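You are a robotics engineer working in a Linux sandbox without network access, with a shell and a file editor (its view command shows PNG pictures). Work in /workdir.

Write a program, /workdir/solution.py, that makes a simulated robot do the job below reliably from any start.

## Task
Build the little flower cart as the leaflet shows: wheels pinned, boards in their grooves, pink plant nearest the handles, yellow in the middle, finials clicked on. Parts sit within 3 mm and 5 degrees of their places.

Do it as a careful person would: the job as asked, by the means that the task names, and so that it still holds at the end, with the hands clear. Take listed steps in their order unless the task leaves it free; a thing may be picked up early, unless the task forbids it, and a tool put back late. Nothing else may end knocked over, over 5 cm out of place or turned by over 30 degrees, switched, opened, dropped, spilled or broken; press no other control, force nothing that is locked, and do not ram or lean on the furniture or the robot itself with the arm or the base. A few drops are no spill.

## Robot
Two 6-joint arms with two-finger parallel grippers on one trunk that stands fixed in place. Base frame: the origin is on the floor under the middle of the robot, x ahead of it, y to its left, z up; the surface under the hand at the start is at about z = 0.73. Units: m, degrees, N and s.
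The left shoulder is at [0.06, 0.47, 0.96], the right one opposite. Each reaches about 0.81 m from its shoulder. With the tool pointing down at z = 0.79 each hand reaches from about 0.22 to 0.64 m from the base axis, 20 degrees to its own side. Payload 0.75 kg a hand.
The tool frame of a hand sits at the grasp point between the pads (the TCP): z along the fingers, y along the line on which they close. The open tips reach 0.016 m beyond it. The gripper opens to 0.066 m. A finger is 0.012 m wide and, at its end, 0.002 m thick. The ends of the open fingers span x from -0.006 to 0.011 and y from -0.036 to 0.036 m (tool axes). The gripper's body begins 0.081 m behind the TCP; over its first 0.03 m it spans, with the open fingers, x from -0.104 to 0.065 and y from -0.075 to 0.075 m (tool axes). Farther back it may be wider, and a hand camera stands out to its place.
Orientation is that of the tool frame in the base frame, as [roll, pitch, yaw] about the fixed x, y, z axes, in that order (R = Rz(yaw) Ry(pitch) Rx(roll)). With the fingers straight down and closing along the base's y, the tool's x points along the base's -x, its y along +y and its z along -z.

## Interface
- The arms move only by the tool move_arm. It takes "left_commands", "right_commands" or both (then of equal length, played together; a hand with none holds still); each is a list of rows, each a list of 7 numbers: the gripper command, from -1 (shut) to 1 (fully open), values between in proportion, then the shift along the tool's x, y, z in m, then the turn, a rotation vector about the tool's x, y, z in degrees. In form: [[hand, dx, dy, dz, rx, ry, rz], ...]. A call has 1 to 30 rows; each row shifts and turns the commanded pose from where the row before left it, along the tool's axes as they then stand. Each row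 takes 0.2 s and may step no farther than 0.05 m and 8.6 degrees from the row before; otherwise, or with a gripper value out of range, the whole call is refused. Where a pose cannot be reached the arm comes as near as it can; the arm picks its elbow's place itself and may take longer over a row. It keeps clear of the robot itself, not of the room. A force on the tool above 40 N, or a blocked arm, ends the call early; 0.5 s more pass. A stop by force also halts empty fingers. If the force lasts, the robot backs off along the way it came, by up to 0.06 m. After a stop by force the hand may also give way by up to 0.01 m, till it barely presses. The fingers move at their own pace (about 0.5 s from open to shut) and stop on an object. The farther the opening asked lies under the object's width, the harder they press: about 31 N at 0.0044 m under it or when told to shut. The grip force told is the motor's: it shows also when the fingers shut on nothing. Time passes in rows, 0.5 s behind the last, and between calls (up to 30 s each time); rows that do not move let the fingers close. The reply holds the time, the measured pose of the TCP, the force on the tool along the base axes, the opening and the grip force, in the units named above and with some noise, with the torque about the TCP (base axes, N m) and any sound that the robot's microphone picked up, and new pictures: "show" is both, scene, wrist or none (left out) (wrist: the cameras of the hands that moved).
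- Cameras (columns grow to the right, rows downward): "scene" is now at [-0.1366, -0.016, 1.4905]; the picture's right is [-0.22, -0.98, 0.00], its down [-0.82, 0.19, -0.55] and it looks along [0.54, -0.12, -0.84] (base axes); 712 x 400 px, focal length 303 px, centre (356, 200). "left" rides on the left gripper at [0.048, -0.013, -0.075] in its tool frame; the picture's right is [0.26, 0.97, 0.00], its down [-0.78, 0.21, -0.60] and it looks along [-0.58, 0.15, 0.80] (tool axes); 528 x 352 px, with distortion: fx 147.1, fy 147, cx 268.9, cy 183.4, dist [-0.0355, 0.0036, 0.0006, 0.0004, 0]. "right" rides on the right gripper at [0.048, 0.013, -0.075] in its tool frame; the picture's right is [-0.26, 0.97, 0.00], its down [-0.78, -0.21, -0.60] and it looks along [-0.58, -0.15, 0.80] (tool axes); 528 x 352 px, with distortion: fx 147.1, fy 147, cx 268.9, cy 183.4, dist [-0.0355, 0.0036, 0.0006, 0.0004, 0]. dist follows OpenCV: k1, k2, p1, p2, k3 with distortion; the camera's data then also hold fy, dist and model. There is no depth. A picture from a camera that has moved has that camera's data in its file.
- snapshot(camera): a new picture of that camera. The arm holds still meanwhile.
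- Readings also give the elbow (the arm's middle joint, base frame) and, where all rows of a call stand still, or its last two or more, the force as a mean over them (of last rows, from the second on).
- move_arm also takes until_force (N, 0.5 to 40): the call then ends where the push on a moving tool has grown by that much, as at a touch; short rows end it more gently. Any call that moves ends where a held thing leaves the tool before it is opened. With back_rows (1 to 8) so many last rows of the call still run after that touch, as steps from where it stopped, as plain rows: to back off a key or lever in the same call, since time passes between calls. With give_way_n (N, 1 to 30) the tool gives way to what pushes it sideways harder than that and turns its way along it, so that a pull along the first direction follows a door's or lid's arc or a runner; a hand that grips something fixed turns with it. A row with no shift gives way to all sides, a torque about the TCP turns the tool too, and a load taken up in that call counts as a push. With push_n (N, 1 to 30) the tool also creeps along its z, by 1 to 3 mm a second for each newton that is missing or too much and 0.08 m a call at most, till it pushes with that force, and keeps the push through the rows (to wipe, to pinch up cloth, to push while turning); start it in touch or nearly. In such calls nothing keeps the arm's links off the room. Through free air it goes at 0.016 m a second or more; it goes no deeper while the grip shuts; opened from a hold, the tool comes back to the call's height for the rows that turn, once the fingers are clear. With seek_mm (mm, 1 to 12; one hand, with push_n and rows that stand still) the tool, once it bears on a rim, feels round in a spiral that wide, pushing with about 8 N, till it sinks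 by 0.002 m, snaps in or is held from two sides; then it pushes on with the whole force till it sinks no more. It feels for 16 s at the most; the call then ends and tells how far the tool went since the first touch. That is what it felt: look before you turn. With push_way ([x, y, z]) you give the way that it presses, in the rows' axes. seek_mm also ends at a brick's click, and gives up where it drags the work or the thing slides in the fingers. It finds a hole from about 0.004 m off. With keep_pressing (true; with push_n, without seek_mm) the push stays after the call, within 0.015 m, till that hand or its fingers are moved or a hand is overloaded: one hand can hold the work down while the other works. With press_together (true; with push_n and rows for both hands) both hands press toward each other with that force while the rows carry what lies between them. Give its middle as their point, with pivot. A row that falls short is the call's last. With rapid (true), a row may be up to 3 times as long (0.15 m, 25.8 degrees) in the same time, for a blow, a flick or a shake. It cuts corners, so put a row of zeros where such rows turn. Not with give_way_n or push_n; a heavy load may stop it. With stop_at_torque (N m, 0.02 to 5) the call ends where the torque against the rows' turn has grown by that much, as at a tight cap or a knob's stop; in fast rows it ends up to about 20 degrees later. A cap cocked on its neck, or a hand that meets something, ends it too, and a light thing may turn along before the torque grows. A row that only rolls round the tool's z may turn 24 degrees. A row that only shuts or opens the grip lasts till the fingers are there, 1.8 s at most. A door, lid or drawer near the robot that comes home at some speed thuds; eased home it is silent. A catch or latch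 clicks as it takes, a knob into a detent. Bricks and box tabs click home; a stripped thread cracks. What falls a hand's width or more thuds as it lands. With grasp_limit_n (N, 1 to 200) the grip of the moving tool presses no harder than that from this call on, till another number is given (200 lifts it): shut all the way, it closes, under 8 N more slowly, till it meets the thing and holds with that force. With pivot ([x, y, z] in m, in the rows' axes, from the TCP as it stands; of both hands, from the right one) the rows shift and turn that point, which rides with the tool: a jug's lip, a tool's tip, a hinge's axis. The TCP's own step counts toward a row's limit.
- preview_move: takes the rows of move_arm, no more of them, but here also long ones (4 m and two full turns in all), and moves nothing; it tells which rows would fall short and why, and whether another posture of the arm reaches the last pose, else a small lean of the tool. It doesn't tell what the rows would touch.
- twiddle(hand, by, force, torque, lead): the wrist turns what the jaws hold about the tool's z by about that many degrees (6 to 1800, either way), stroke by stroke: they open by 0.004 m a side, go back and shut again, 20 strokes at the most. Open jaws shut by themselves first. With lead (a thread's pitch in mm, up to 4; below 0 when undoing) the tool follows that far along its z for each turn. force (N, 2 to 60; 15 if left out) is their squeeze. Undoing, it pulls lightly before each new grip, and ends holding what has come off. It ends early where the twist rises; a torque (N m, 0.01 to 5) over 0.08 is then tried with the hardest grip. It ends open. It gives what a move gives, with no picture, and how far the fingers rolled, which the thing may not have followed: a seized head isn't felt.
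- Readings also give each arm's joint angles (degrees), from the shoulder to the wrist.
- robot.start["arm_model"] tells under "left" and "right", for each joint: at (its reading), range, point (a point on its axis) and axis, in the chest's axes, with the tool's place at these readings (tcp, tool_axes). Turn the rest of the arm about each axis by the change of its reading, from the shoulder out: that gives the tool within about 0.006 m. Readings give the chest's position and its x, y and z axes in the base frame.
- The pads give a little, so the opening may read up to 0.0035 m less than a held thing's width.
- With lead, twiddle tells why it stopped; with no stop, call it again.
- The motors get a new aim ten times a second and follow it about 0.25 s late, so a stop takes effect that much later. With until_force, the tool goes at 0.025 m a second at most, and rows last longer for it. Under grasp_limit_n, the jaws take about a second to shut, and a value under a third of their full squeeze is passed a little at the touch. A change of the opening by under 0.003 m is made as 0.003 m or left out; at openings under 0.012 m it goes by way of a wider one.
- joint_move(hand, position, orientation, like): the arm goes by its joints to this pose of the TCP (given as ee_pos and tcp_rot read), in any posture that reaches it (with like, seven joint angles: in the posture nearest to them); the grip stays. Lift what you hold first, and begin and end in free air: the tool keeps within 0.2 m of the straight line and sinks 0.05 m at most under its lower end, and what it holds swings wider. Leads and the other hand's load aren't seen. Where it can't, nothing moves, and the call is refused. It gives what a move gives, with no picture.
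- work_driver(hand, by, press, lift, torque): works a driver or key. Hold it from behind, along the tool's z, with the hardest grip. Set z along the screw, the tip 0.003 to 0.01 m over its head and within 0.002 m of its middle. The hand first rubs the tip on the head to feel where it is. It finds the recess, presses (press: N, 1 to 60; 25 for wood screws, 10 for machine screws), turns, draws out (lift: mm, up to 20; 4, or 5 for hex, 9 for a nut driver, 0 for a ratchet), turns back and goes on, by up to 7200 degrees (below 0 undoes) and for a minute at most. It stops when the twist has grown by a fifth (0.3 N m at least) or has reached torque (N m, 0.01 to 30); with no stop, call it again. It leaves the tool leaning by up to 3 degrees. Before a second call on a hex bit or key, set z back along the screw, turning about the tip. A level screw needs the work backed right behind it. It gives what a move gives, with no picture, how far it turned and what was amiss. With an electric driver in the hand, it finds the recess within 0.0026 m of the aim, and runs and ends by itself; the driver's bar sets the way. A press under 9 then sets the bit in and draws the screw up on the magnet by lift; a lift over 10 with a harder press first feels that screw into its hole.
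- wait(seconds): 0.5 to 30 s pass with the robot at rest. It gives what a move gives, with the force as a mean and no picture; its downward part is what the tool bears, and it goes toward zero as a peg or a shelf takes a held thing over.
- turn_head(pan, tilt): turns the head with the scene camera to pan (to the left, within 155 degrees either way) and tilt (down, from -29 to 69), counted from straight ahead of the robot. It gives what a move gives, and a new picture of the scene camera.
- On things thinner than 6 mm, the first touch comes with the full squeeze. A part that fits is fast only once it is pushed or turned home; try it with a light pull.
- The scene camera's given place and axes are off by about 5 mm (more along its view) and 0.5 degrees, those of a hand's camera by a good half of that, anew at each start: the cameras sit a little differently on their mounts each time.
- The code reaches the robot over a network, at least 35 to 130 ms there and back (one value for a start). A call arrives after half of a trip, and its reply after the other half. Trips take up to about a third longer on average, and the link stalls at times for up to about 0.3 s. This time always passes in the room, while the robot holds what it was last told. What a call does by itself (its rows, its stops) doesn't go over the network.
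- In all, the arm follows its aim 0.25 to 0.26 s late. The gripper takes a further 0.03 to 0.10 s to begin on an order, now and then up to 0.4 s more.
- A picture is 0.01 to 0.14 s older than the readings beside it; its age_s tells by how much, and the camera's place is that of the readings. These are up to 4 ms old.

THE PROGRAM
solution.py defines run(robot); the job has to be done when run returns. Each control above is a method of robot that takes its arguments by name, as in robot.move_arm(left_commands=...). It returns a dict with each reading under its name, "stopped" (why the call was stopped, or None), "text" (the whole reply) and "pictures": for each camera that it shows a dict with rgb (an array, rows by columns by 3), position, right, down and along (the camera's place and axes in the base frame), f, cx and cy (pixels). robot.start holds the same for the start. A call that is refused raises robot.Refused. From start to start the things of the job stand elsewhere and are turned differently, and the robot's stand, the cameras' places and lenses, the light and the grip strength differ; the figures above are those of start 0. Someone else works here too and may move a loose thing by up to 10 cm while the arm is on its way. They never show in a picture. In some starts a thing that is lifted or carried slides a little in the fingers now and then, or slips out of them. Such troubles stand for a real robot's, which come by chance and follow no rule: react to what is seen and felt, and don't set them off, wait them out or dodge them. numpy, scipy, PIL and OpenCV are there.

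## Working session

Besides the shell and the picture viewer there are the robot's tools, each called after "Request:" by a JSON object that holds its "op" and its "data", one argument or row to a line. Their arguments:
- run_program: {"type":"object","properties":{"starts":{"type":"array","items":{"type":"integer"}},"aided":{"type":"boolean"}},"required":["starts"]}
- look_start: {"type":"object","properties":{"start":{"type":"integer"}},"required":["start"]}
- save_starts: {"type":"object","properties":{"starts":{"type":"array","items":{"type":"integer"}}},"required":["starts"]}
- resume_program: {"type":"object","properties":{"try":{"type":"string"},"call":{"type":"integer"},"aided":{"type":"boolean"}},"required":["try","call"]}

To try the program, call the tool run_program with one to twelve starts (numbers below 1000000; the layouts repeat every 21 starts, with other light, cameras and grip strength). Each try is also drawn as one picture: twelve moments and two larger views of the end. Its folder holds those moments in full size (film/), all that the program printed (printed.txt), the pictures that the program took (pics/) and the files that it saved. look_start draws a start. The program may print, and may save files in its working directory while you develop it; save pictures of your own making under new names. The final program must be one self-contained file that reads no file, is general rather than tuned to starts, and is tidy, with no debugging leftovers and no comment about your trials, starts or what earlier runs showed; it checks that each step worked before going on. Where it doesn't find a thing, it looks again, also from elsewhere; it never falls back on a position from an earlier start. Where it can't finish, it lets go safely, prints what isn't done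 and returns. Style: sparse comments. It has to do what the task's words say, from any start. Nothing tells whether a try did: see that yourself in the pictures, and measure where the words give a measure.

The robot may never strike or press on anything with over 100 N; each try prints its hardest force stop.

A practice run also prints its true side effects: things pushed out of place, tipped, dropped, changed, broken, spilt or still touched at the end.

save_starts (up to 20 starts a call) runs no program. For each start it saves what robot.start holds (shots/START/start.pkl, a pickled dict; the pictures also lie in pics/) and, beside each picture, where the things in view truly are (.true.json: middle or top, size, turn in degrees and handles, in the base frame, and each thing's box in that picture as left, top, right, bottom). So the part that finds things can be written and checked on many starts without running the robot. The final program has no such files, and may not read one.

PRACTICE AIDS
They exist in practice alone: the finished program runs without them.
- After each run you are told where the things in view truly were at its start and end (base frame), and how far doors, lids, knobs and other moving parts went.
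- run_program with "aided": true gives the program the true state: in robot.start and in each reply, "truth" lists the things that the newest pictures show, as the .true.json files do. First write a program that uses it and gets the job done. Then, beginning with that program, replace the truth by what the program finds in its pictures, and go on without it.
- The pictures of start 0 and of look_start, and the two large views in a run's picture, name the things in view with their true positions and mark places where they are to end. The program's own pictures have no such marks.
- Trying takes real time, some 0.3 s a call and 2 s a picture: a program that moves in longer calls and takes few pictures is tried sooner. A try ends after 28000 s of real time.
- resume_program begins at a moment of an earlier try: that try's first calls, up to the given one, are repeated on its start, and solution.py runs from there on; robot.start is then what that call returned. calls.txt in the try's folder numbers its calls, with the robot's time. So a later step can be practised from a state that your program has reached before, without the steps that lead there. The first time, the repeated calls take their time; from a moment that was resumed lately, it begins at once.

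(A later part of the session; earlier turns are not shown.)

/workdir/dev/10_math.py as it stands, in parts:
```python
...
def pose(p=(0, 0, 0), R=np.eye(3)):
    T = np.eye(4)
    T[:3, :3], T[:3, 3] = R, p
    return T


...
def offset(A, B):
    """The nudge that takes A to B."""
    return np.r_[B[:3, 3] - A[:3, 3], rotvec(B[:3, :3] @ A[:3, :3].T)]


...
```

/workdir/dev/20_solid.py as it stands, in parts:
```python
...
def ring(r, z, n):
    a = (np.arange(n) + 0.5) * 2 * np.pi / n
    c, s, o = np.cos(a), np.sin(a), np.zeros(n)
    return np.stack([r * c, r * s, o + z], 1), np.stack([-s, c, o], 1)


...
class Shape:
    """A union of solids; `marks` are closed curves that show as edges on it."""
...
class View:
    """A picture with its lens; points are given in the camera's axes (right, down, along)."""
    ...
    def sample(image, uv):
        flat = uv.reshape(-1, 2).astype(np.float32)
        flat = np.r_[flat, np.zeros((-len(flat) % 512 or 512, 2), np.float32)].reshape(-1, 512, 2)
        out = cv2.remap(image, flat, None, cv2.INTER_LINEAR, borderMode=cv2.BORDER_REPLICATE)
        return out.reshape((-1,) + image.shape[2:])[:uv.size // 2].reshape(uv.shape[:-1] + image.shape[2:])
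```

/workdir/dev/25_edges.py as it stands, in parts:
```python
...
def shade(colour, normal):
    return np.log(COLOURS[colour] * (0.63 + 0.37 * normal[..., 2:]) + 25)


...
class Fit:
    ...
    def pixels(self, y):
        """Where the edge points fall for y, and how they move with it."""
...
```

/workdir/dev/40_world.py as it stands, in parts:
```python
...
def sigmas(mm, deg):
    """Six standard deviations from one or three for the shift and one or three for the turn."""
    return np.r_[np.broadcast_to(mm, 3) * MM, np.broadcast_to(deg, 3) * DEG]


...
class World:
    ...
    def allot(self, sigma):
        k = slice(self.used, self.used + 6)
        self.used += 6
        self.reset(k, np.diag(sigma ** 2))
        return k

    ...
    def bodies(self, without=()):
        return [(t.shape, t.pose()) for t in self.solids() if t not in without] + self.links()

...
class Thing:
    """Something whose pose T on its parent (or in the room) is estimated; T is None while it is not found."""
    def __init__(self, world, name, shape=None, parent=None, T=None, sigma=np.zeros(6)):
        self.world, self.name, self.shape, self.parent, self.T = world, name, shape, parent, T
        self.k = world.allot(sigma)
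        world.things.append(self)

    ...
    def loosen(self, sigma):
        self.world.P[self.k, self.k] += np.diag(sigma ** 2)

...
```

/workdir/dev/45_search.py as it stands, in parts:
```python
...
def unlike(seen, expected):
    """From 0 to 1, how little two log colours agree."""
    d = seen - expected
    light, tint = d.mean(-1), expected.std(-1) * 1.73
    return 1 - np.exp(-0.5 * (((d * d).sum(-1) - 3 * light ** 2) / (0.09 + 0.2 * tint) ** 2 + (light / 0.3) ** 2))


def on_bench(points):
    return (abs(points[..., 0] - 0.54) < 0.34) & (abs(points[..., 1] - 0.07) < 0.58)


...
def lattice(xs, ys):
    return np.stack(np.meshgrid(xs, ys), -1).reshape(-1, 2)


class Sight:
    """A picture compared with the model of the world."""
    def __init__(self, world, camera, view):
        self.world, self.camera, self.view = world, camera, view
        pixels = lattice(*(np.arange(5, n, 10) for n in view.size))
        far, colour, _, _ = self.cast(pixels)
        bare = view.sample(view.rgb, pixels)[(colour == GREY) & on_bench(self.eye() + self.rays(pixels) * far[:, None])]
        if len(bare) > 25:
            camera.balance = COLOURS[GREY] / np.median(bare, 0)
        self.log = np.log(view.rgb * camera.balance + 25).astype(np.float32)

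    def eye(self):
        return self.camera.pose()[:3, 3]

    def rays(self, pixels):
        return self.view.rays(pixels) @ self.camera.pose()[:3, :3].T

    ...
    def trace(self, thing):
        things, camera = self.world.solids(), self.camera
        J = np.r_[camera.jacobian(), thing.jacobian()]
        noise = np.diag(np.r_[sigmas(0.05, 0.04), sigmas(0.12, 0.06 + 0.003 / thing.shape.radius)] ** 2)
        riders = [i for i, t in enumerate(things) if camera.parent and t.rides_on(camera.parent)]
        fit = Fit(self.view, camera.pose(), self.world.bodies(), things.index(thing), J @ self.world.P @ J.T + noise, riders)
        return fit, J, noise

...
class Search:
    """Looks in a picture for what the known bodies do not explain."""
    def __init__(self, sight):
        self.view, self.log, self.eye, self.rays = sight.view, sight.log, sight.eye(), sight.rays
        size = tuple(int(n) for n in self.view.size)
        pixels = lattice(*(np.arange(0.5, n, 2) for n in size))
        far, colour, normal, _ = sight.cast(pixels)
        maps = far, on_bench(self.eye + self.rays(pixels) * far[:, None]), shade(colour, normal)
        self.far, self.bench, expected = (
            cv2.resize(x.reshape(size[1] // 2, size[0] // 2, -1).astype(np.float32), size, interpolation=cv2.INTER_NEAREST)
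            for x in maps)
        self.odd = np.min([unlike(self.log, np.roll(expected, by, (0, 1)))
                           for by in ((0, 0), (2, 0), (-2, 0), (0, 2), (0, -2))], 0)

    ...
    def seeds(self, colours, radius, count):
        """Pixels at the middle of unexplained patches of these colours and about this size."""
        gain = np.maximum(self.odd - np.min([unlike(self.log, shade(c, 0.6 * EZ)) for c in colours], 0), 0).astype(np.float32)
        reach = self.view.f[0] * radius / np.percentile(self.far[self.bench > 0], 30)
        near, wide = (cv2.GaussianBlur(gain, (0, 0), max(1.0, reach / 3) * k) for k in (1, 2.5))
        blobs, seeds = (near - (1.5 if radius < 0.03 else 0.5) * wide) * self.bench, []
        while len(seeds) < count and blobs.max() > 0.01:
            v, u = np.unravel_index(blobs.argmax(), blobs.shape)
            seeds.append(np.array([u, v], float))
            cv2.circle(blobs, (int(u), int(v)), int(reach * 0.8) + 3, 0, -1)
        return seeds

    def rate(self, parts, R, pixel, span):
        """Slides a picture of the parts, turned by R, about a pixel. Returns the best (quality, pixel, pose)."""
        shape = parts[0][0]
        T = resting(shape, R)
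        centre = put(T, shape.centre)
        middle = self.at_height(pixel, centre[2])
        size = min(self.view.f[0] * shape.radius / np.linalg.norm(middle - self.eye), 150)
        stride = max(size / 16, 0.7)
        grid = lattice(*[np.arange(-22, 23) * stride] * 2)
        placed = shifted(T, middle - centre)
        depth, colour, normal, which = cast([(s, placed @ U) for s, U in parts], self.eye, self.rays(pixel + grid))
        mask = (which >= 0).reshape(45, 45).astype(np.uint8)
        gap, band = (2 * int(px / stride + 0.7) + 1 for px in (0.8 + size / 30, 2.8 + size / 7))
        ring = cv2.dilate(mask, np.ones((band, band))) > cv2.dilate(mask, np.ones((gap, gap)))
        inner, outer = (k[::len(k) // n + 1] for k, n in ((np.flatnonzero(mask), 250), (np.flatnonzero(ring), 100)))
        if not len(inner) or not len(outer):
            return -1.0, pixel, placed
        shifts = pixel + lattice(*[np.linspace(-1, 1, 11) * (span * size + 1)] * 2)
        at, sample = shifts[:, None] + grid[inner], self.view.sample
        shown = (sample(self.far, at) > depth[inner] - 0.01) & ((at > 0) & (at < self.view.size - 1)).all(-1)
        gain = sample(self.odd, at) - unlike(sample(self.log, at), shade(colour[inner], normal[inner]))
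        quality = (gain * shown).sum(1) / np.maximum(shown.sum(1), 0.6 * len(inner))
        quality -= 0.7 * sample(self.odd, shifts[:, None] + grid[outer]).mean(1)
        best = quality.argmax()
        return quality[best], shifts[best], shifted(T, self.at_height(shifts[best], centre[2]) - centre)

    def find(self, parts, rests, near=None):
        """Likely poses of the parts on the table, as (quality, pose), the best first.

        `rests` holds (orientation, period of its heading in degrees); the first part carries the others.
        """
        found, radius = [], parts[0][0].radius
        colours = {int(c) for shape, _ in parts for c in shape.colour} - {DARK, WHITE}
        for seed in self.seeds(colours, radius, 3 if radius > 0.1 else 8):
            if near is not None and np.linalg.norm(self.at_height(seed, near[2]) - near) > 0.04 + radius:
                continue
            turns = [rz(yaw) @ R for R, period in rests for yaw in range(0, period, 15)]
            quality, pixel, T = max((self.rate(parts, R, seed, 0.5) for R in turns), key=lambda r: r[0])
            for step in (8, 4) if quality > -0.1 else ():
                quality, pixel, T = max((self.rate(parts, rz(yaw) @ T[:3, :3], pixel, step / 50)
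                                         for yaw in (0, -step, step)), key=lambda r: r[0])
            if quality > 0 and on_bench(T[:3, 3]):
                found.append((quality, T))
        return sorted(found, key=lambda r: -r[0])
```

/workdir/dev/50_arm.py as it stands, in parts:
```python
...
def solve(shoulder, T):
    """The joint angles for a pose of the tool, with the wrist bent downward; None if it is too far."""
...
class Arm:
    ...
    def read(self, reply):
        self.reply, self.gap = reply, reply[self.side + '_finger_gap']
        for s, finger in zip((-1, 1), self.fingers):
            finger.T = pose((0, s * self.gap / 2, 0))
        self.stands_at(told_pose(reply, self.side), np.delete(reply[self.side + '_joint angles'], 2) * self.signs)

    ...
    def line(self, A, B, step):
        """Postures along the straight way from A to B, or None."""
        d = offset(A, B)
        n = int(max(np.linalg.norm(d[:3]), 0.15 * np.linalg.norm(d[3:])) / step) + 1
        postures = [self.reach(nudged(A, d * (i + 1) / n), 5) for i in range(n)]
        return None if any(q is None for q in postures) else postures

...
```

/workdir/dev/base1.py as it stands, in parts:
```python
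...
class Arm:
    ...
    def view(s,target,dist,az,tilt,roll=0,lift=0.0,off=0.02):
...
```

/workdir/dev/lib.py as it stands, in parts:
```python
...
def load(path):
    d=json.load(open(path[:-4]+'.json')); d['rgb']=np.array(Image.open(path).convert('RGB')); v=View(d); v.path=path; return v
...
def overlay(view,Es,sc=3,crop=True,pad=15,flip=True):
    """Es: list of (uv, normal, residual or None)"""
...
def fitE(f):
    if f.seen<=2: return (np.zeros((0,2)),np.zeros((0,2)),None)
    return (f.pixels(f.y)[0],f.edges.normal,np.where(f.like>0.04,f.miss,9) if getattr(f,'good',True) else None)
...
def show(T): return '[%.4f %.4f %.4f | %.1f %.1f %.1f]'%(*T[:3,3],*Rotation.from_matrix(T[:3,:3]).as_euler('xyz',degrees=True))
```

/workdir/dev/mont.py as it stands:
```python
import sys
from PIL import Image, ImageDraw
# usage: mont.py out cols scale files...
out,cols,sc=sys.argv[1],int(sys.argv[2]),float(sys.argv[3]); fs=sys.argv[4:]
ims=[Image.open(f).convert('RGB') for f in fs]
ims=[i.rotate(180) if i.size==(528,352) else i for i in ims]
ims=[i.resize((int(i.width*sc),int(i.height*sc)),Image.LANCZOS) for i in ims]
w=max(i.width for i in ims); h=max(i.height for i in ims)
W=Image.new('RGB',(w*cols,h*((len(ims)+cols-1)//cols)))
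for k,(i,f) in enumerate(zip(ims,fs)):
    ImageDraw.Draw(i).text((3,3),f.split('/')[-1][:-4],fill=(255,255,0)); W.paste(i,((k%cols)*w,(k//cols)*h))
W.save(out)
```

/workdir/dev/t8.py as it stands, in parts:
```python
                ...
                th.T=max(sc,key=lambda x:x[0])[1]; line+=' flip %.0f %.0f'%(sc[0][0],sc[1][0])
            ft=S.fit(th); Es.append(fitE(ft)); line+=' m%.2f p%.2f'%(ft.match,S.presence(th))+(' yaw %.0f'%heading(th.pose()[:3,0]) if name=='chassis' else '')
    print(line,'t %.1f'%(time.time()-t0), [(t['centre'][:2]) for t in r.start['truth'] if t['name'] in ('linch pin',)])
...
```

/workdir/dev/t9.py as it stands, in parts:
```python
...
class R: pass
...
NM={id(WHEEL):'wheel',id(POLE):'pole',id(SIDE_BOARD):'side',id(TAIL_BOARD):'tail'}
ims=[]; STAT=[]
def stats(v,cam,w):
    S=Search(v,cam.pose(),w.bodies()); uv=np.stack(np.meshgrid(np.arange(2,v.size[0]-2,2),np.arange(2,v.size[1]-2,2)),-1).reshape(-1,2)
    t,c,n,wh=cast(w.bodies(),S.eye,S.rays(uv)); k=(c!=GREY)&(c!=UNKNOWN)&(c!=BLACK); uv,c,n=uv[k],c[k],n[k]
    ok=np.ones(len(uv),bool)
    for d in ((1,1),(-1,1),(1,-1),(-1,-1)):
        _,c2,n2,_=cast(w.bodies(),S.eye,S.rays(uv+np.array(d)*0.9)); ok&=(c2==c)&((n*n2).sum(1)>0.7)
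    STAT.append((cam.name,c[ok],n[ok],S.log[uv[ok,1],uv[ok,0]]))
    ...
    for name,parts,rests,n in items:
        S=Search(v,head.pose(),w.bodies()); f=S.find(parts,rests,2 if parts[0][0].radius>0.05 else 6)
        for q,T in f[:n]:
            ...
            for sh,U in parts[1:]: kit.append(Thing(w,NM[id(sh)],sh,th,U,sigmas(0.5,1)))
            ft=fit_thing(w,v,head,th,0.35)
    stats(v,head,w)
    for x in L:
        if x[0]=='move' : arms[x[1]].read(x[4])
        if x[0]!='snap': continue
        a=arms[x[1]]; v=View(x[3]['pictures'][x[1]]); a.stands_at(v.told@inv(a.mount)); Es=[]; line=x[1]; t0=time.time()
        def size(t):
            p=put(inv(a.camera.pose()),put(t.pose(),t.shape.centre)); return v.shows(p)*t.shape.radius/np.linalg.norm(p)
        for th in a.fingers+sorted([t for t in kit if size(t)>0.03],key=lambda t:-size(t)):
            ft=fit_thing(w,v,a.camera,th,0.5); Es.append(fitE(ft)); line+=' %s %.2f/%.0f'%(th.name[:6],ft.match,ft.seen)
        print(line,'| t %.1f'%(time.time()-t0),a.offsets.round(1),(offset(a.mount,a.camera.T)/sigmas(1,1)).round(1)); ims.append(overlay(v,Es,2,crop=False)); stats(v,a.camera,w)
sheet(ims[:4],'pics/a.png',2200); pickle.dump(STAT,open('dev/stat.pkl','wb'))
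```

```bash
cd /workdir; cat > dev/ed.py <<'EOF'
def sub(f,a,b,n=1):
    f=f if '/' in f else __import__('glob').glob(f'/workdir/dev/{f}*.py')[0]
    s=open(f).read(); assert a in s,(f,a); assert n==0 or s.count(a)==1,(f,a,s.count(a)); open(f,'w').write(s.replace(a,b))
def cut(f,a,b,new):
    """replace from the start of a up to (not including) b"""
    f=f if '/' in f else __import__('glob').glob(f'/workdir/dev/{f}*.py')[0]
    s=open(f).read(); assert s.count(a)==1,(f,a,s.count(a)); i=s.index(a); j=s.index(b,i+1) if b else len(s); open(f,'w').write(s[:i]+new+s[j:])
EOF
python3 - <<'EOF'
exec(open('/workdir/dev/ed.py').read())
sub('45','(0.09 + 0.2 * tint)','(0.06 + 0.15 * tint)')
cut('45','''        bare = view.sample(view.rgb''','''    def eye(self)''','''        bare = pixels[(colour == GREY) & on_bench(self.eye() + self.rays(pixels) * far[:, None])]
        self.log = np.log(view.rgb * self.balance(bare) + 25).astype(np.float32)

    def balance(self, bare):
        """A smooth gain that turns the bare table grey."""
        def terms(pixels):
            u, v = ((pixels - bare.mean(0)) / self.view.size[0] * 4).T
            return np.c_[np.ones_like(u), np.tanh(u), np.tanh(v), np.tanh(u * u)]

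        if len(bare) < 60:
            return self.camera.gain
        gains, A = np.log(COLOURS[GREY] / (self.view.sample(self.view.rgb, bare) + 1)), terms(bare)
        k = np.r_[[np.median(gains, 0)], np.zeros((3, 3))]
        self.camera.gain = np.exp(k[0])
        for _ in range(4):
            w = np.exp(-((gains - A @ k) ** 2).sum(1) / 0.06)
            k = np.linalg.solve((A.T * w) @ A + np.diag([1e-3, 1, 1, 1]) * (0.02 * w.sum() + 1), (A.T * w) @ gains)
        return np.exp(terms(lattice(*map(np.arange, self.view.size))) @ k).reshape(self.view.rgb.shape)

''')
sub('40',"self.k = world.allot(sigma)\n","self.k, self.gain = world.allot(sigma), 1.0\n")
sub('45','''        gain = np.maximum(self.odd - np.min([unlike(self.log, shade(c, 0.6 * EZ)) for c in colours], 0), 0).astype(np.float32)
''','''        self.hued = np.maximum(self.odd - np.min([unlike(self.log, shade(c, 0.6 * EZ)) for c in colours], 0), 0).astype(np.float32)
''')
sub('45','cv2.GaussianBlur(gain, (0, 0)','cv2.GaussianBlur(self.hued, (0, 0)')
sub('45','''        quality -= 0.7 * sample(self.odd, shifts[:, None] + grid[outer]).mean(1)
''','''        around = shifts[:, None] + grid[outer]
        quality -= (0.3 * sample(self.odd, around) + 0.8 * ring.sum() / mask.sum() * sample(self.hued, around)).mean(1)
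''')
sub('45','self.seeds(colours, radius, 3 if radius > 0.1 else 8)','self.seeds(colours, radius, 6 if radius > 0.1 else 10)')
EOF
python3 dev/t8.py 0 1 2 3 4 5 6 7 8 9
```

```text
== 0 | wheel r: 0.58 0.14 m0.92 p0.67 | board r: 0.41 m0.90 p0.59 | canopy: 0.32 m0.96 p0.67 | chassis: 0.35 flip 56 48 m0.89 p0.69 yaw 90 | pink: 0.54 0.19 0.15 m0.84 p0.63 | yellow: 0.48 0.47 0.15 m0.86 p0.55 | purple: 0.49 0.49 m0.89 p0.57 | finial: 0.36(0.61,0.04) 0.29(0.60,0.48) m0.91 p0.32 m0.96 p0.21 | pin: 0.28(0.58,-0.46) t 6.7 []
== 1 | wheel r: 0.55 0.13 m0.88 p0.67 | board r: 0.40 m0.83 p0.59 | canopy: 0.28 m0.81 p0.57 | chassis: 0.34 0.01 flip 35 32 m0.78 p0.64 yaw -90 | pink: 0.57 0.17 0.12 m0.83 p0.60 | yellow: 0.45 0.45 0.12 m0.84 p0.50 | purple: 0.48 0.48 m0.92 p0.53 | finial: 0.34(0.38,0.39) 0.18(0.63,0.42) m0.99 p0.31 m1.00 p0.18 | pin: 0.44(0.54,-0.43) t 6.5 []
== 2 | wheel r: 0.54 0.26 m0.97 p0.68 | board r: 0.52 m0.96 p0.69 | canopy: 0.28 m0.92 p0.42 | chassis: 0.35 0.08 flip 37 31 m0.78 p0.59 yaw -83 | pink: 0.58 0.20 m0.88 p0.60 | yellow: 0.41 m0.80 p0.46 | purple: 0.06 m0.00 p0.47 | finial: 0.18(0.63,0.36) 0.07(0.66,0.46) m0.98 p0.16 m0.97 p0.08 | pin: 0.38(0.56,-0.47) t 5.5 []
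== 3 | wheel r: 0.56 0.17 m0.81 p0.74 | board r: 0.53 0.50 m0.93 p0.65 | canopy: 0.39 0.01 m0.98 p0.66 | chassis: 0.37 flip 83 68 m0.90 p0.65 yaw 80 | pink: 0.54 0.53 0.21 m0.88 p0.59 | yellow: 0.48 0.47 0.14 m0.90 p0.56 | purple: 0.45 0.45 m0.90 p0.53 | finial: 0.36(0.50,0.50) 0.35(0.53,-0.00) m0.98 p0.32 m0.99 p0.32 | pin: 0.25(0.57,-0.44) 0.08(0.52,-0.27) t 6.2 [[0.563, -0.173], [0.515, -0.28]]
== 4 | wheel r: 0.60 m0.90 p0.70 | board r: 0.53 m0.92 p0.67 | canopy: 0.44 0.23 m0.99 p0.81 | chassis: 0.35 0.02 flip 102 88 m0.90 p0.68 yaw -73 | pink: 0.55 0.54 0.19 m0.82 p0.65 | yellow: 0.47 0.47 0.18 m0.85 p0.56 | purple: 0.48 0.47 m0.90 p0.61 | finial: 0.53(0.58,0.49) 0.50(0.67,0.38) m1.00 p0.46 m1.00 p0.42 | pin: 0.28(0.56,-0.45) t 6.7 []
== 5 | wheel r: 0.56 0.34 0.29 m0.94 p0.68 | board r: 0.59 m0.98 p0.75 | canopy: 0.30 0.06 m0.91 p0.67 | chassis: 0.37 flip 48 41 m0.82 p0.57 yaw -90 | pink: 0.51 0.17 0.14 m0.79 p0.61 | yellow: 0.44 0.44 0.14 m0.88 p0.50 | purple: 0.48 0.48 m0.91 p0.52 | finial: 0.51(0.54,0.40) 0.50(0.76,0.45) m1.00 p0.43 m1.00 p0.42 | pin: 0.31(0.56,-0.34) 0.10(0.42,-0.12) t 6.4 [[0.422, -0.125]]
== 6 | wheel r: 0.59 0.37 m0.93 p0.66 | board r: 0.58 m0.99 p0.70 | canopy: 0.41 0.17 m0.95 p0.72 | chassis: 0.39 flip 47 43 m0.83 p0.67 yaw -91 | pink: 0.54 0.19 m0.83 p0.62 | yellow: 0.44 0.44 m0.87 p0.54 | purple: 0.47 m0.51 p0.65 | finial: 0.45(0.55,-0.09) 0.33(0.65,0.48) m1.00 p0.40 m0.95 p0.27 | pin: 0.29(0.55,-0.45) t 6.8 []
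== 7 | wheel r: 0.61 0.24 0.23 m0.96 p0.72 | board r: 0.52 m0.98 p0.67 | canopy: 0.37 m0.96 p0.73 | chassis: 0.38 flip 49 44 m0.84 p0.63 yaw -91 | pink: 0.55 0.16 0.14 m0.74 p0.64 | yellow: 0.46 0.46 0.14 m0.89 p0.55 | purple: 0.53 0.53 m0.85 p0.58 | finial: 0.48(0.43,0.53) 0.42(0.64,0.38) m0.74 p0.45 m1.00 p0.36 | pin: 0.28(0.56,-0.40) t 6.8 []
== 8 | wheel r: 0.56 0.15 0.14 m0.86 p0.65 | board r: 0.49 m0.95 p0.65 | canopy: 0.34 m0.94 p0.61 | chassis: 0.42 flip 52 44 m0.87 p0.70 yaw 34 | pink: 0.48 0.48 0.19 m0.83 p0.63 | yellow: 0.43 0.43 0.19 m0.90 p0.53 | purple: 0.49 0.48 m0.89 p0.55 | finial: 0.59(0.37,0.40) 0.53(0.40,0.36) m0.84 p0.57 m1.00 p0.52 | pin: 0.21(0.59,-0.38) t 7.7 []
== 9 | wheel r: 0.56 0.15 m0.85 p0.69 | board r: 0.43 m0.87 p0.64 | canopy: 0.33 m0.92 p0.69 | chassis: 0.44 flip 55 44 m0.84 p0.76 yaw 11 | pink: 0.55 0.55 0.20 m0.88 p0.65 | yellow: 0.44 0.43 0.15 m0.88 p0.52 | purple: 0.51 0.51 m0.85 p0.63 | finial: 0.59(0.32,0.28) 0.43(0.65,0.42) m0.94 p0.56 m0.98 p0.37 | pin: 0.23(0.56,-0.45) 0.20(0.38,-0.14) t 7.8 [[0.389, -0.145]]
```

```bash
cd /workdir; python3 - <<'EOF'
exec(open('/workdir/dev/ed.py').read())
sub('45','''        self.odd = np.min([unlike(self.log, np.roll(expected, by, (0, 1)))
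                           for by in ((0, 0), (2, 0), (-2, 0), (0, 2), (0, -2))], 0)''','''        shadows = expected - 0.35, *(np.roll(expected, by, (0, 1)) for by in ((2, 0), (-2, 0), (0, 2), (0, -2)))
        self.odd = np.min([unlike(self.log, x) for x in (expected, *shadows)], 0)''')
sub('45','''(0.3 * sample(self.odd, around) + 0.8 * ring.sum() / mask.sum() * sample(self.hued, around)).mean(1)''',
'''(0.3 * sample(self.odd, around) + 0.4 * sample(self.hued, around)).mean(1) * ring.sum() / mask.sum()''')
sub('45','- {DARK, WHITE}','- {DARK, WHITE} or {WHITE}')
s=open('dev/t9.py').read()
s=s.replace("S=Search(v,head.pose(),w.bodies()); f=S.find(parts,rests,2 if parts[0][0].radius>0.05 else 6)","S=Sight(w,head,v); f=Search(S).find(parts,rests)").replace("ft=fit_thing(w,v,head,th,0.35)","ft=S.fit(th)").replace("    stats(v,head,w)\n","""    f=Search(S).find([(STRIP,pose()),(LEAFLET,pose())],[(I,1)]); print([('%.2f'%q,show(T)) for q,T in f[:2]])
    leaf=Thing(w,'leaf',LEAFLET,None,f[0][1],sigmas((15,25,0.1),(0.05,5,2))); ft=S.fit(leaf); print('leaf',ft.match,ft.seen,show(leaf.pose())); kit.append(leaf); pl=[t for t in w.things if t.name=='plinth'][0]; pl.loosen(sigmas((10,0,15),0))
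""").replace("ft=fit_thing(w,v,a.camera,th,0.5)","ft=S.fit(th)").replace("; stats(v,a.camera,w)","; ft=S.fit(pl); print('   leaf',show(leaf.pose()),'plinth %.2f %.0f'%(ft.match,ft.seen),show(pl.pose())); ims[-1]=overlay(v,Es+[fitE(ft)],2,crop=False)").replace("Es=[]; line=x[1];","Es=[]; S=Sight(w,a.camera,v); line=x[1];")
s=s.replace("ims=[]; STAT=[]","ims=[]; STAT=[]; STRIP=Shape([box(WHITE,(0,3),(-210,210),(0,60))]); PLINTH=Shape([box(BLACK, (-300, 210), (-650, 650), (90, 100))])")
s=s.replace("key=lambda t:-size(t))","key=lambda t:-S.trace(t)[0].seen*(t.shape.radius>0.09))")
s=s.replace("print(line,'| t","print(line[:0],'| t")
open('dev/t9.py','w').write(s)
EOF
python3 dev/t9.py 2 0 3 8 | cut -c1-250
```

```text
== 2
[('0.17', '[0.7587 -0.0395 0.7300 | 0.0 0.0 0.0]')]
leaf 0.6713733307698723 56.344887009697125 [0.7410 -0.0485 0.7300 | -0.0 4.2 -1.3]
 | t 0.5 [-0.9  0.7 -1.  -1.1  2.2  0.1] [ 2.   3.2 -0.4 -0.   0.2 -0.2]
   leaf [0.7393 -0.0448 0.7300 | -0.1 4.9 -1.0] plinth 0.00 0 [0.0000 0.0000 0.7300 | 0.0 0.0 0.0]
 | t 0.5 [-0.   0.6 -1.  -1.3  2.6  1.1] [ 2.   3.3 -0.5  0.1  0.3 -0.2]
   leaf [0.7370 -0.0421 0.7300 | -0.1 5.7 -1.3] plinth 0.92 24 [0.0000 0.0000 0.7300 | 0.0 0.0 0.0]
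 | t 0.5 [-0.  -1.3  0.9  1.5 -1.6 -1.6] [ 2.1  0.8 -4.2  0.1 -0.  -0.3]
   leaf [0.7374 -0.0392 0.7300 | -0.1 6.7 -1.0] plinth 0.00 0 [0.0000 0.0000 0.7300 | 0.0 0.0 0.0]
 | t 0.5 [ 0.  -1.2  1.5  1.8 -2.9 -2.2] [ 2.3  0.9 -4.3  0.2 -0.2 -0.3]
   leaf [0.7409 -0.0355 0.7300 | -0.1 5.7 -0.8] plinth 0.92 25 [0.0137 0.0000 0.7168 | 0.0 0.0 0.0]
== 0
[('0.19', '[0.7626 0.0412 0.7300 | 0.0 0.0 -4.0]')]
leaf 0.6870053041915553 76.00440933446018 [0.7484 0.0395 0.7300 | -0.2 3.4 -2.2]
 | t 0.6 [-0.3  0.  -0.3  0.2  0.5  1.2] [ 1.7  3.3  3.4 -0.1  0.2 -0.2]
   leaf [0.7467 0.0392 0.7300 | -0.3 5.7 -1.4] plinth 0.00 0 [0.0000 0.0000 0.7300 | 0.0 0.0 0.0]
 | t 0.6 [ 0.1 -0.1 -0.1  0.2  0.3  1.7] [ 1.7  3.2  3.4 -0.1  0.2 -0.2]
   leaf [0.7466 0.0402 0.7300 | -0.3 5.7 -1.6] plinth 0.96 23 [0.0000 0.0000 0.7300 | 0.0 0.0 0.0]
 | t 0.5 [-0.9 -0.4  0.3  2.3 -1.7  3.4] [ 0.1  1.2  0.4 -0.3 -0.   0.2]
   leaf [0.7472 0.0415 0.7300 | -0.3 5.7 -1.4] plinth 0.00 0 [0.0000 0.0000 0.7300 | 0.0 0.0 0.0]
 | t 0.5 [-0.4 -0.4  0.4  2.4 -2.1  3.9] [ 0.1  1.2  0.4 -0.3 -0.1  0.2]
   leaf [0.7482 0.0424 0.7300 | -0.3 5.5 -1.4] plinth 1.00 26 [-0.0019 0.0000 0.7324 | 0.0 0.0 0.0]
== 3
[('0.18', '[0.7465 -0.0032 0.7300 | 0.0 0.0 0.0]'), ('0.17', '[0.7543 -0.0322 0.7300 | 0.0 0.0 8.0]')]
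leaf 0.666647838614612 75.3669654107057 [0.7399 0.0067 0.7300 | 0.0 5.2 0.6]
 | t 0.5 [ 0.2  0.  -0.3  3.2  2.5 -0.8] [ 1.1  0.2 -1.8  0.   0.  -0.2]
   leaf [0.7392 0.0074 0.7300 | 0.0 5.5 0.7] plinth 0.00 0 [0.0000 0.0000 0.7300 | 0.0 0.0 0.0]
 | t 0.5 [ 0.2  0.3 -0.4  3.   2.7 -0.8] [ 1.2  0.2 -1.8  0.1 -0.1 -0.2]
   leaf [0.7388 0.0069 0.7300 | 0.0 6.0 0.7] plinth 0.39 23 [0.0000 0.0000 0.7300 | 0.0 0.0 0.0]
 | t 0.4 [-0.4  0.8 -0.7  1.3  0.9 -1.6] [-2.6  0.4  0.7 -0.1  0.1 -0.1]
   leaf [0.7370 0.0048 0.7300 | 0.0 6.0 0.5] plinth 0.00 0 [0.0000 0.0000 0.7300 | 0.0 0.0 0.0]
 | t 0.5 [-0.3  0.6 -0.8  1.2  1.6 -1.4] [-2.6  0.4  0.7 -0.   0.1 -0.1]
   leaf [0.7356 0.0025 0.7300 | 0.0 6.0 0.4] plinth 0.68 22 [0.0000 0.0000 0.7300 | 0.0 0.0 0.0]
== 8
[('0.17', '[0.7745 0.0089 0.7300 | 0.0 0.0 12.0]')]
leaf 0.413126501007904 58.68196172159598 [0.7745 0.0089 0.7300 | 0.0 0.0 12.0]
 | t 0.5 [ 0.2 -0.6  0.3  0.1  0.4 -0.3] [ 3.1 -1.9 -4.7 -0.1  0.   0.1]
   leaf [0.7745 0.0089 0.7300 | 0.0 0.0 12.0] plinth 0.00 0 [0.0000 0.0000 0.7300 | 0.0 0.0 0.0]
 | t 0.5 [-0.3 -0.3  0.2 -0.1  0.2 -1.1] [ 3.2 -2.  -4.8 -0.1  0.   0. ]
   leaf [0.7745 0.0089 0.7300 | 0.0 0.0 12.0] plinth 0.81 27 [0.0110 0.0000 0.7192 | 0.0 0.0 0.0]
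 | t 0.5 [ 1.  -0.2  0.7 -2.8 -0.6  1.3] [-0.8  1.3  0.2 -0.1  0.2  0.1]
   leaf [0.7745 0.0089 0.7300 | 0.0 0.0 12.0] plinth 0.00 0 [0.0120 0.0000 0.7182 | 0.0 0.0 0.0]
 | t 0.5 [ 1.2 -0.1  0.4 -3.  -0.4  1.6] [-0.9  1.2  0.2 -0.1  0.2  0.1]
   leaf [0.7745 0.0089 0.7300 | 0.0 0.0 12.0] plinth 0.88 24 [0.0122 0.0000 0.7176 | 0.0 0.0 0.0]
```

View /workdir/pics/a.png

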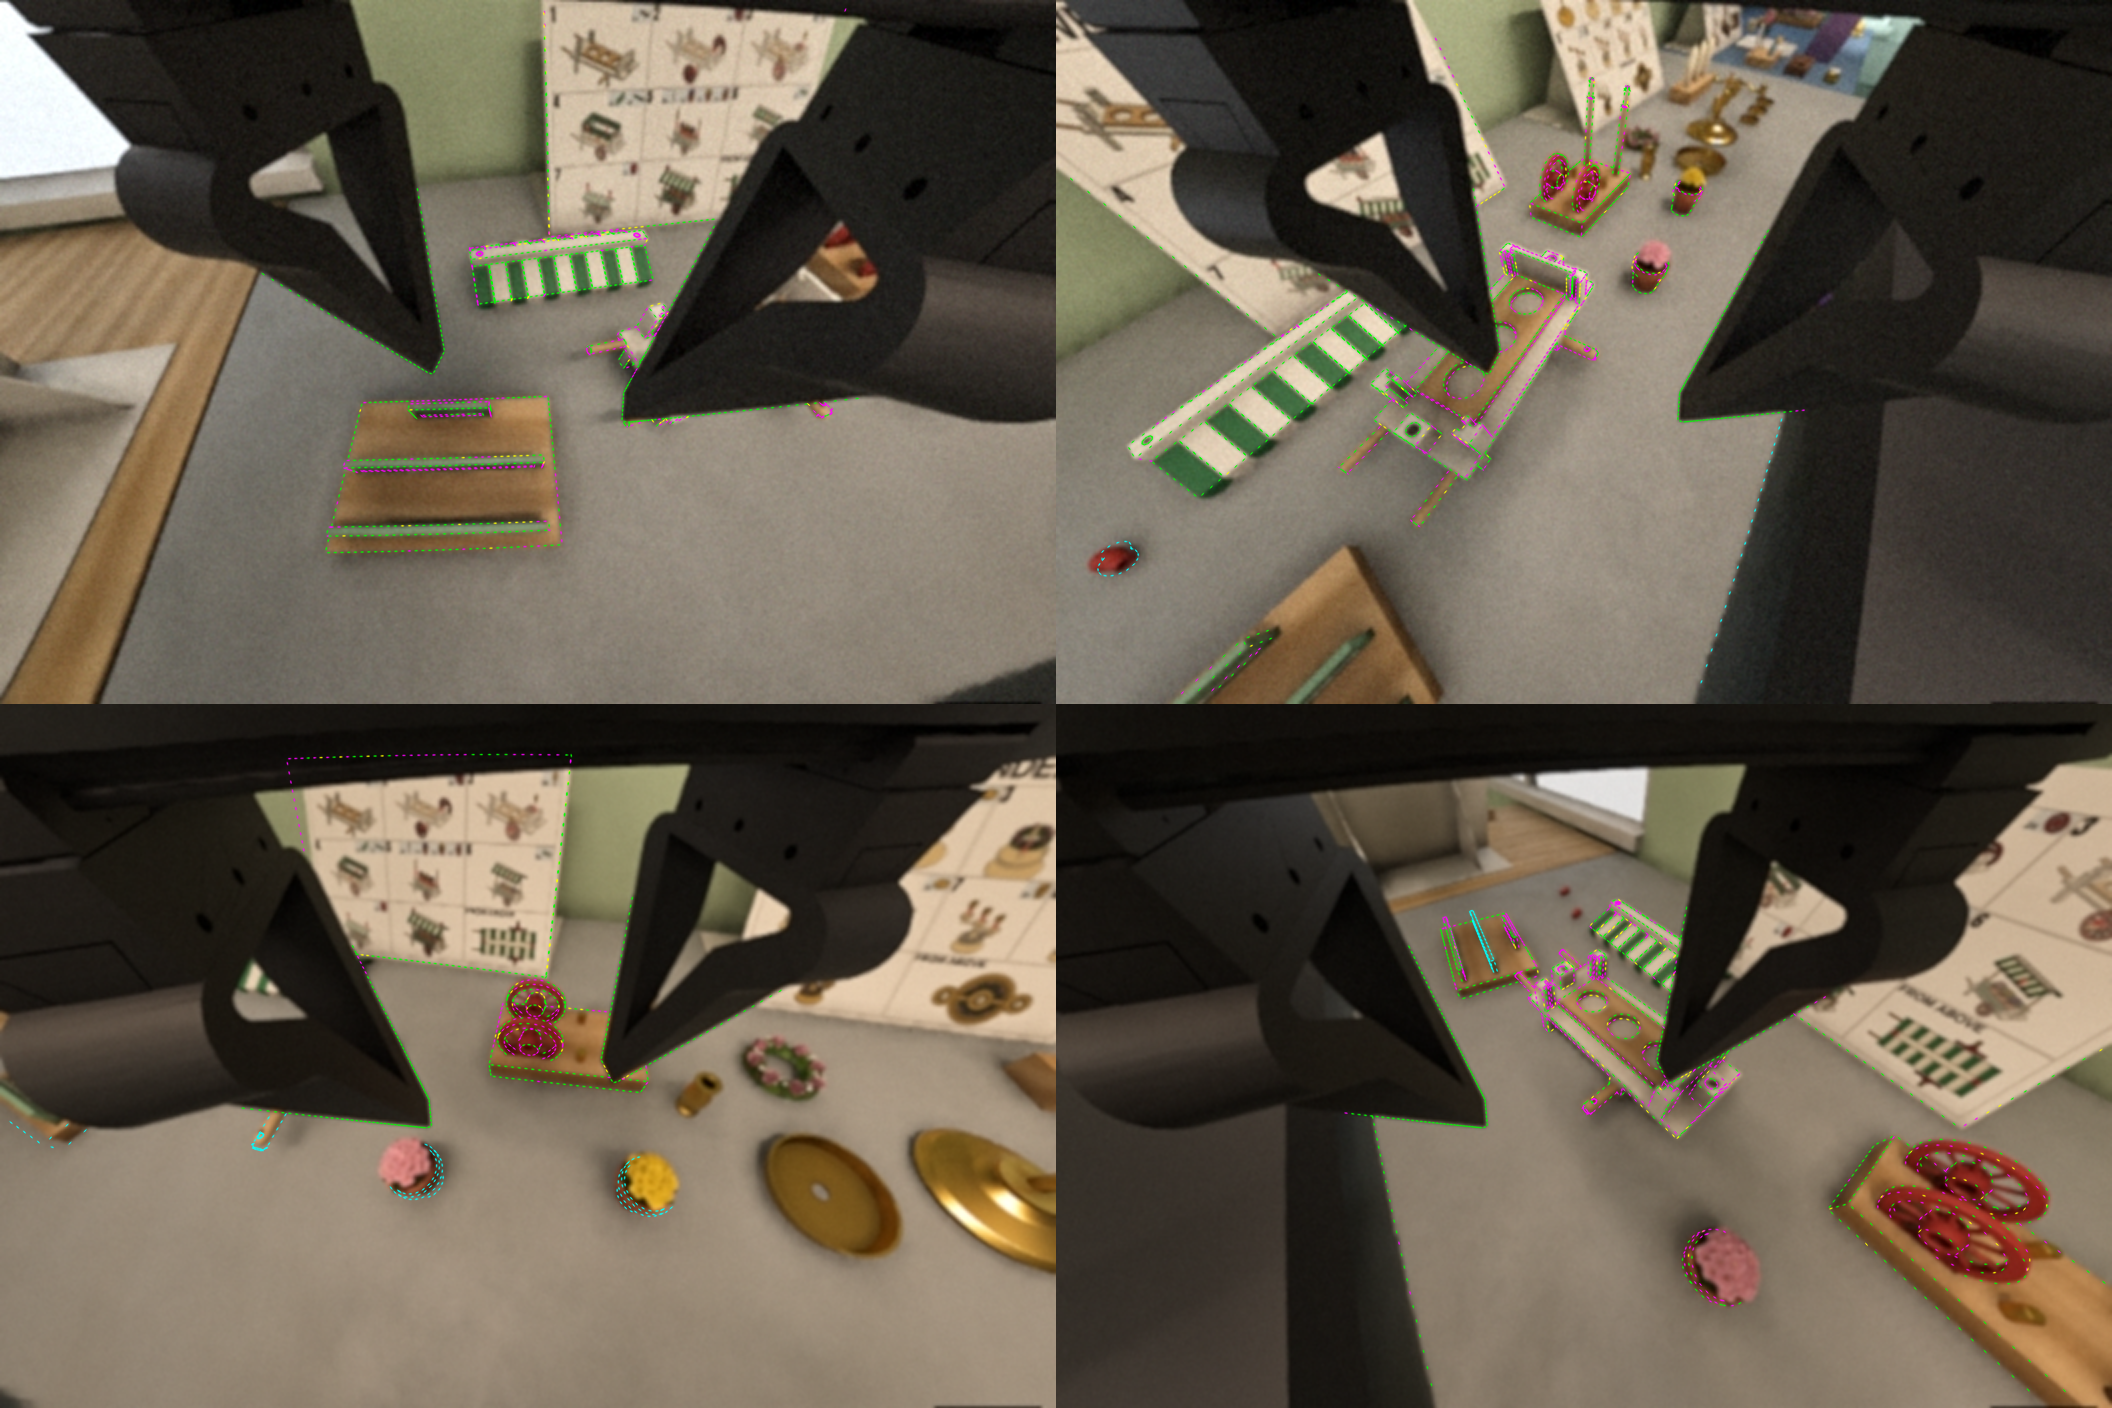

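```bash
cd /workdir; cat > dev/t10.py <<'EOF'
exec(open('/workdir/dev/lib.py').read())
class R: pass
I=np.eye(3)
def mm(*p): return np.array(p)*MM
for s in range(10):
    L=pickle.load(open(f'runs/011_start{s}/log.pkl','rb')); out=''
    for h in [x[1] for x in L if x[0]=='head']:
        r=R(); r.start=h; w=World(); arms={x:Arm(w,r,x) for x in ('left','right')}
        v=View(h['pictures']['scene']); head=Thing(w,'head',None,None,v.told,sigmas(15,0.7)); kit=[]
        for t in h['truth']:
            c=np.array(t['centre']); T=pose((c[0],c[1],TABLE),rz(t['yaw'])); sh={'cart chassis':CHASSIS,'striped canopy':CANOPY,'wheel rack':WHEEL_RACK,'board rack':BOARD_RACK,**{k+' potted plant':x for k,x in PLANTS.items()}}.get(t['name'])
            if t['name']=='cart chassis': T=T@pose((0.02,0,0))
            if t['name'] in('side board','tail board'): sh=SIDE_BOARD if 'side' in t['name'] else TAIL_BOARD; T=pose(c,rz(t['yaw']))
            if t['name']=='canopy pole': sh=POLE; T=pose(c-EZ*0.077)
            if sh: kit.append(Thing(w,t['name'],sh,None,T,sigmas(0.4,(0.01,0.01,0.3))))
        S=Sight(w,head,v); ms=[S.fit(t).match for t in sorted(kit,key=lambda t:-t.shape.radius)]
        d=offset(v.told,head.T); out+=' | f %.0f d %s r %s m %.2f'%(v.f[0],(v.told[:3,:3].T@d[:3]/MM).round(0),(v.told[:3,:3].T@d[3:]/DEG).round(1),np.mean(ms))
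        g=v.rgb.mean(2)[:,346:366].mean(1); k=np.argmin(np.diff(g)[200:])+200; ray=v.rays(np.array([356,k+0.5]))@head.T[:3,:3].T
        out+=' edge x@.73 %.3f @.80 %.3f'%tuple((head.T[:3,3]+ray*(z-head.T[2,3])/ray[2])[0] for z in (0.73,0.8))
    print(s,out)
EOF
python3 dev/t10.py; python3 dev/mont.py pics/a.png 2 1.6 runs/011_start0/pics/008_left.png runs/011_start0/pics/003_scene.png
```

```text
0  | f 303 d [-3.  0.  4.] r [-0.2  0.1  0.3] m 0.59 edge x@.73 0.224 @.80 0.193 | f 303 d [-2.  1.  4.] r [-0.2  0.1  0.4] m 0.57 edge x@.73 0.222 @.80 0.190
1  | f 253 d [ 4. -5. -1.] r [0.4 0.2 0.1] m 0.57 edge x@.73 0.224 @.80 0.194 | f 253 d [ 4. -4. -2.] r [0.5 0.2 0.1] m 0.60 edge x@.73 0.223 @.80 0.191
2  | f 241 d [-6.  2.  6.] r [ 0.2 -0.6 -0. ] m 0.61 edge x@.73 0.224 @.80 0.193 | f 241 d [-6.  2.  6.] r [ 0.2 -0.6 -0. ] m 0.63 edge x@.73 0.225 @.80 0.193
3  | f 331 d [3. 2. 3.] r [-0.1  0.5  0.3] m 0.63 edge x@.73 0.223 @.80 0.192 | f 331 d [4. 2. 2.] r [-0.1  0.4  0.3] m 0.61 edge x@.73 0.349 @.80 0.305
4  | f 327 d [-5. -2. -3.] r [0.  0.1 0.2] m 0.67 edge x@.73 0.741 @.80 0.664 | f 327 d [-5. -2. -3.] r [0.  0.1 0.2] m 0.81 edge x@.73 0.352 @.80 0.308
5  | f 285 d [ 1.  1. -0.] r [ 0.2  0.3 -0.1] m 0.75 edge x@.73 0.224 @.80 0.193 | f 285 d [ 0.  1. -1.] r [ 0.1  0.3 -0.1] m 0.71 edge x@.73 0.505 @.80 0.447
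6  | f 282 d [-6. -3.  2.] r [ 0.3  0.  -0.3] m 0.76 edge x@.73 0.221 @.80 0.191 | f 282 d [-6. -4.  3.] r [ 0.3  0.1 -0.3] m 0.73 edge x@.73 0.487 @.80 0.432
7  | f 305 d [-1. -2.  4.] r [ 0.1 -0.2  0. ] m 0.76 edge x@.73 0.222 @.80 0.192 | f 305 d [-2. -2.  5.] r [ 0.1 -0.1  0. ] m 0.74 edge x@.73 0.221 @.80 0.190
8  | f 313 d [5. 2. 7.] r [ 0.2 -0.1 -0.6] m 0.55 edge x@.73 0.223 @.80 0.192 | f 313 d [4. 3. 7.] r [ 0.3 -0.  -0.6] m 0.56 edge x@.73 0.221 @.80 0.189
9  | f 301 d [-1.  2.  5.] r [0.2 0.1 0.1] m 0.56 edge x@.73 0.222 @.80 0.191 | f 301 d [-1.  1.  4.] r [0.2 0.  0.1] m 0.57 edge x@.73 0.393 @.80 0.346
```

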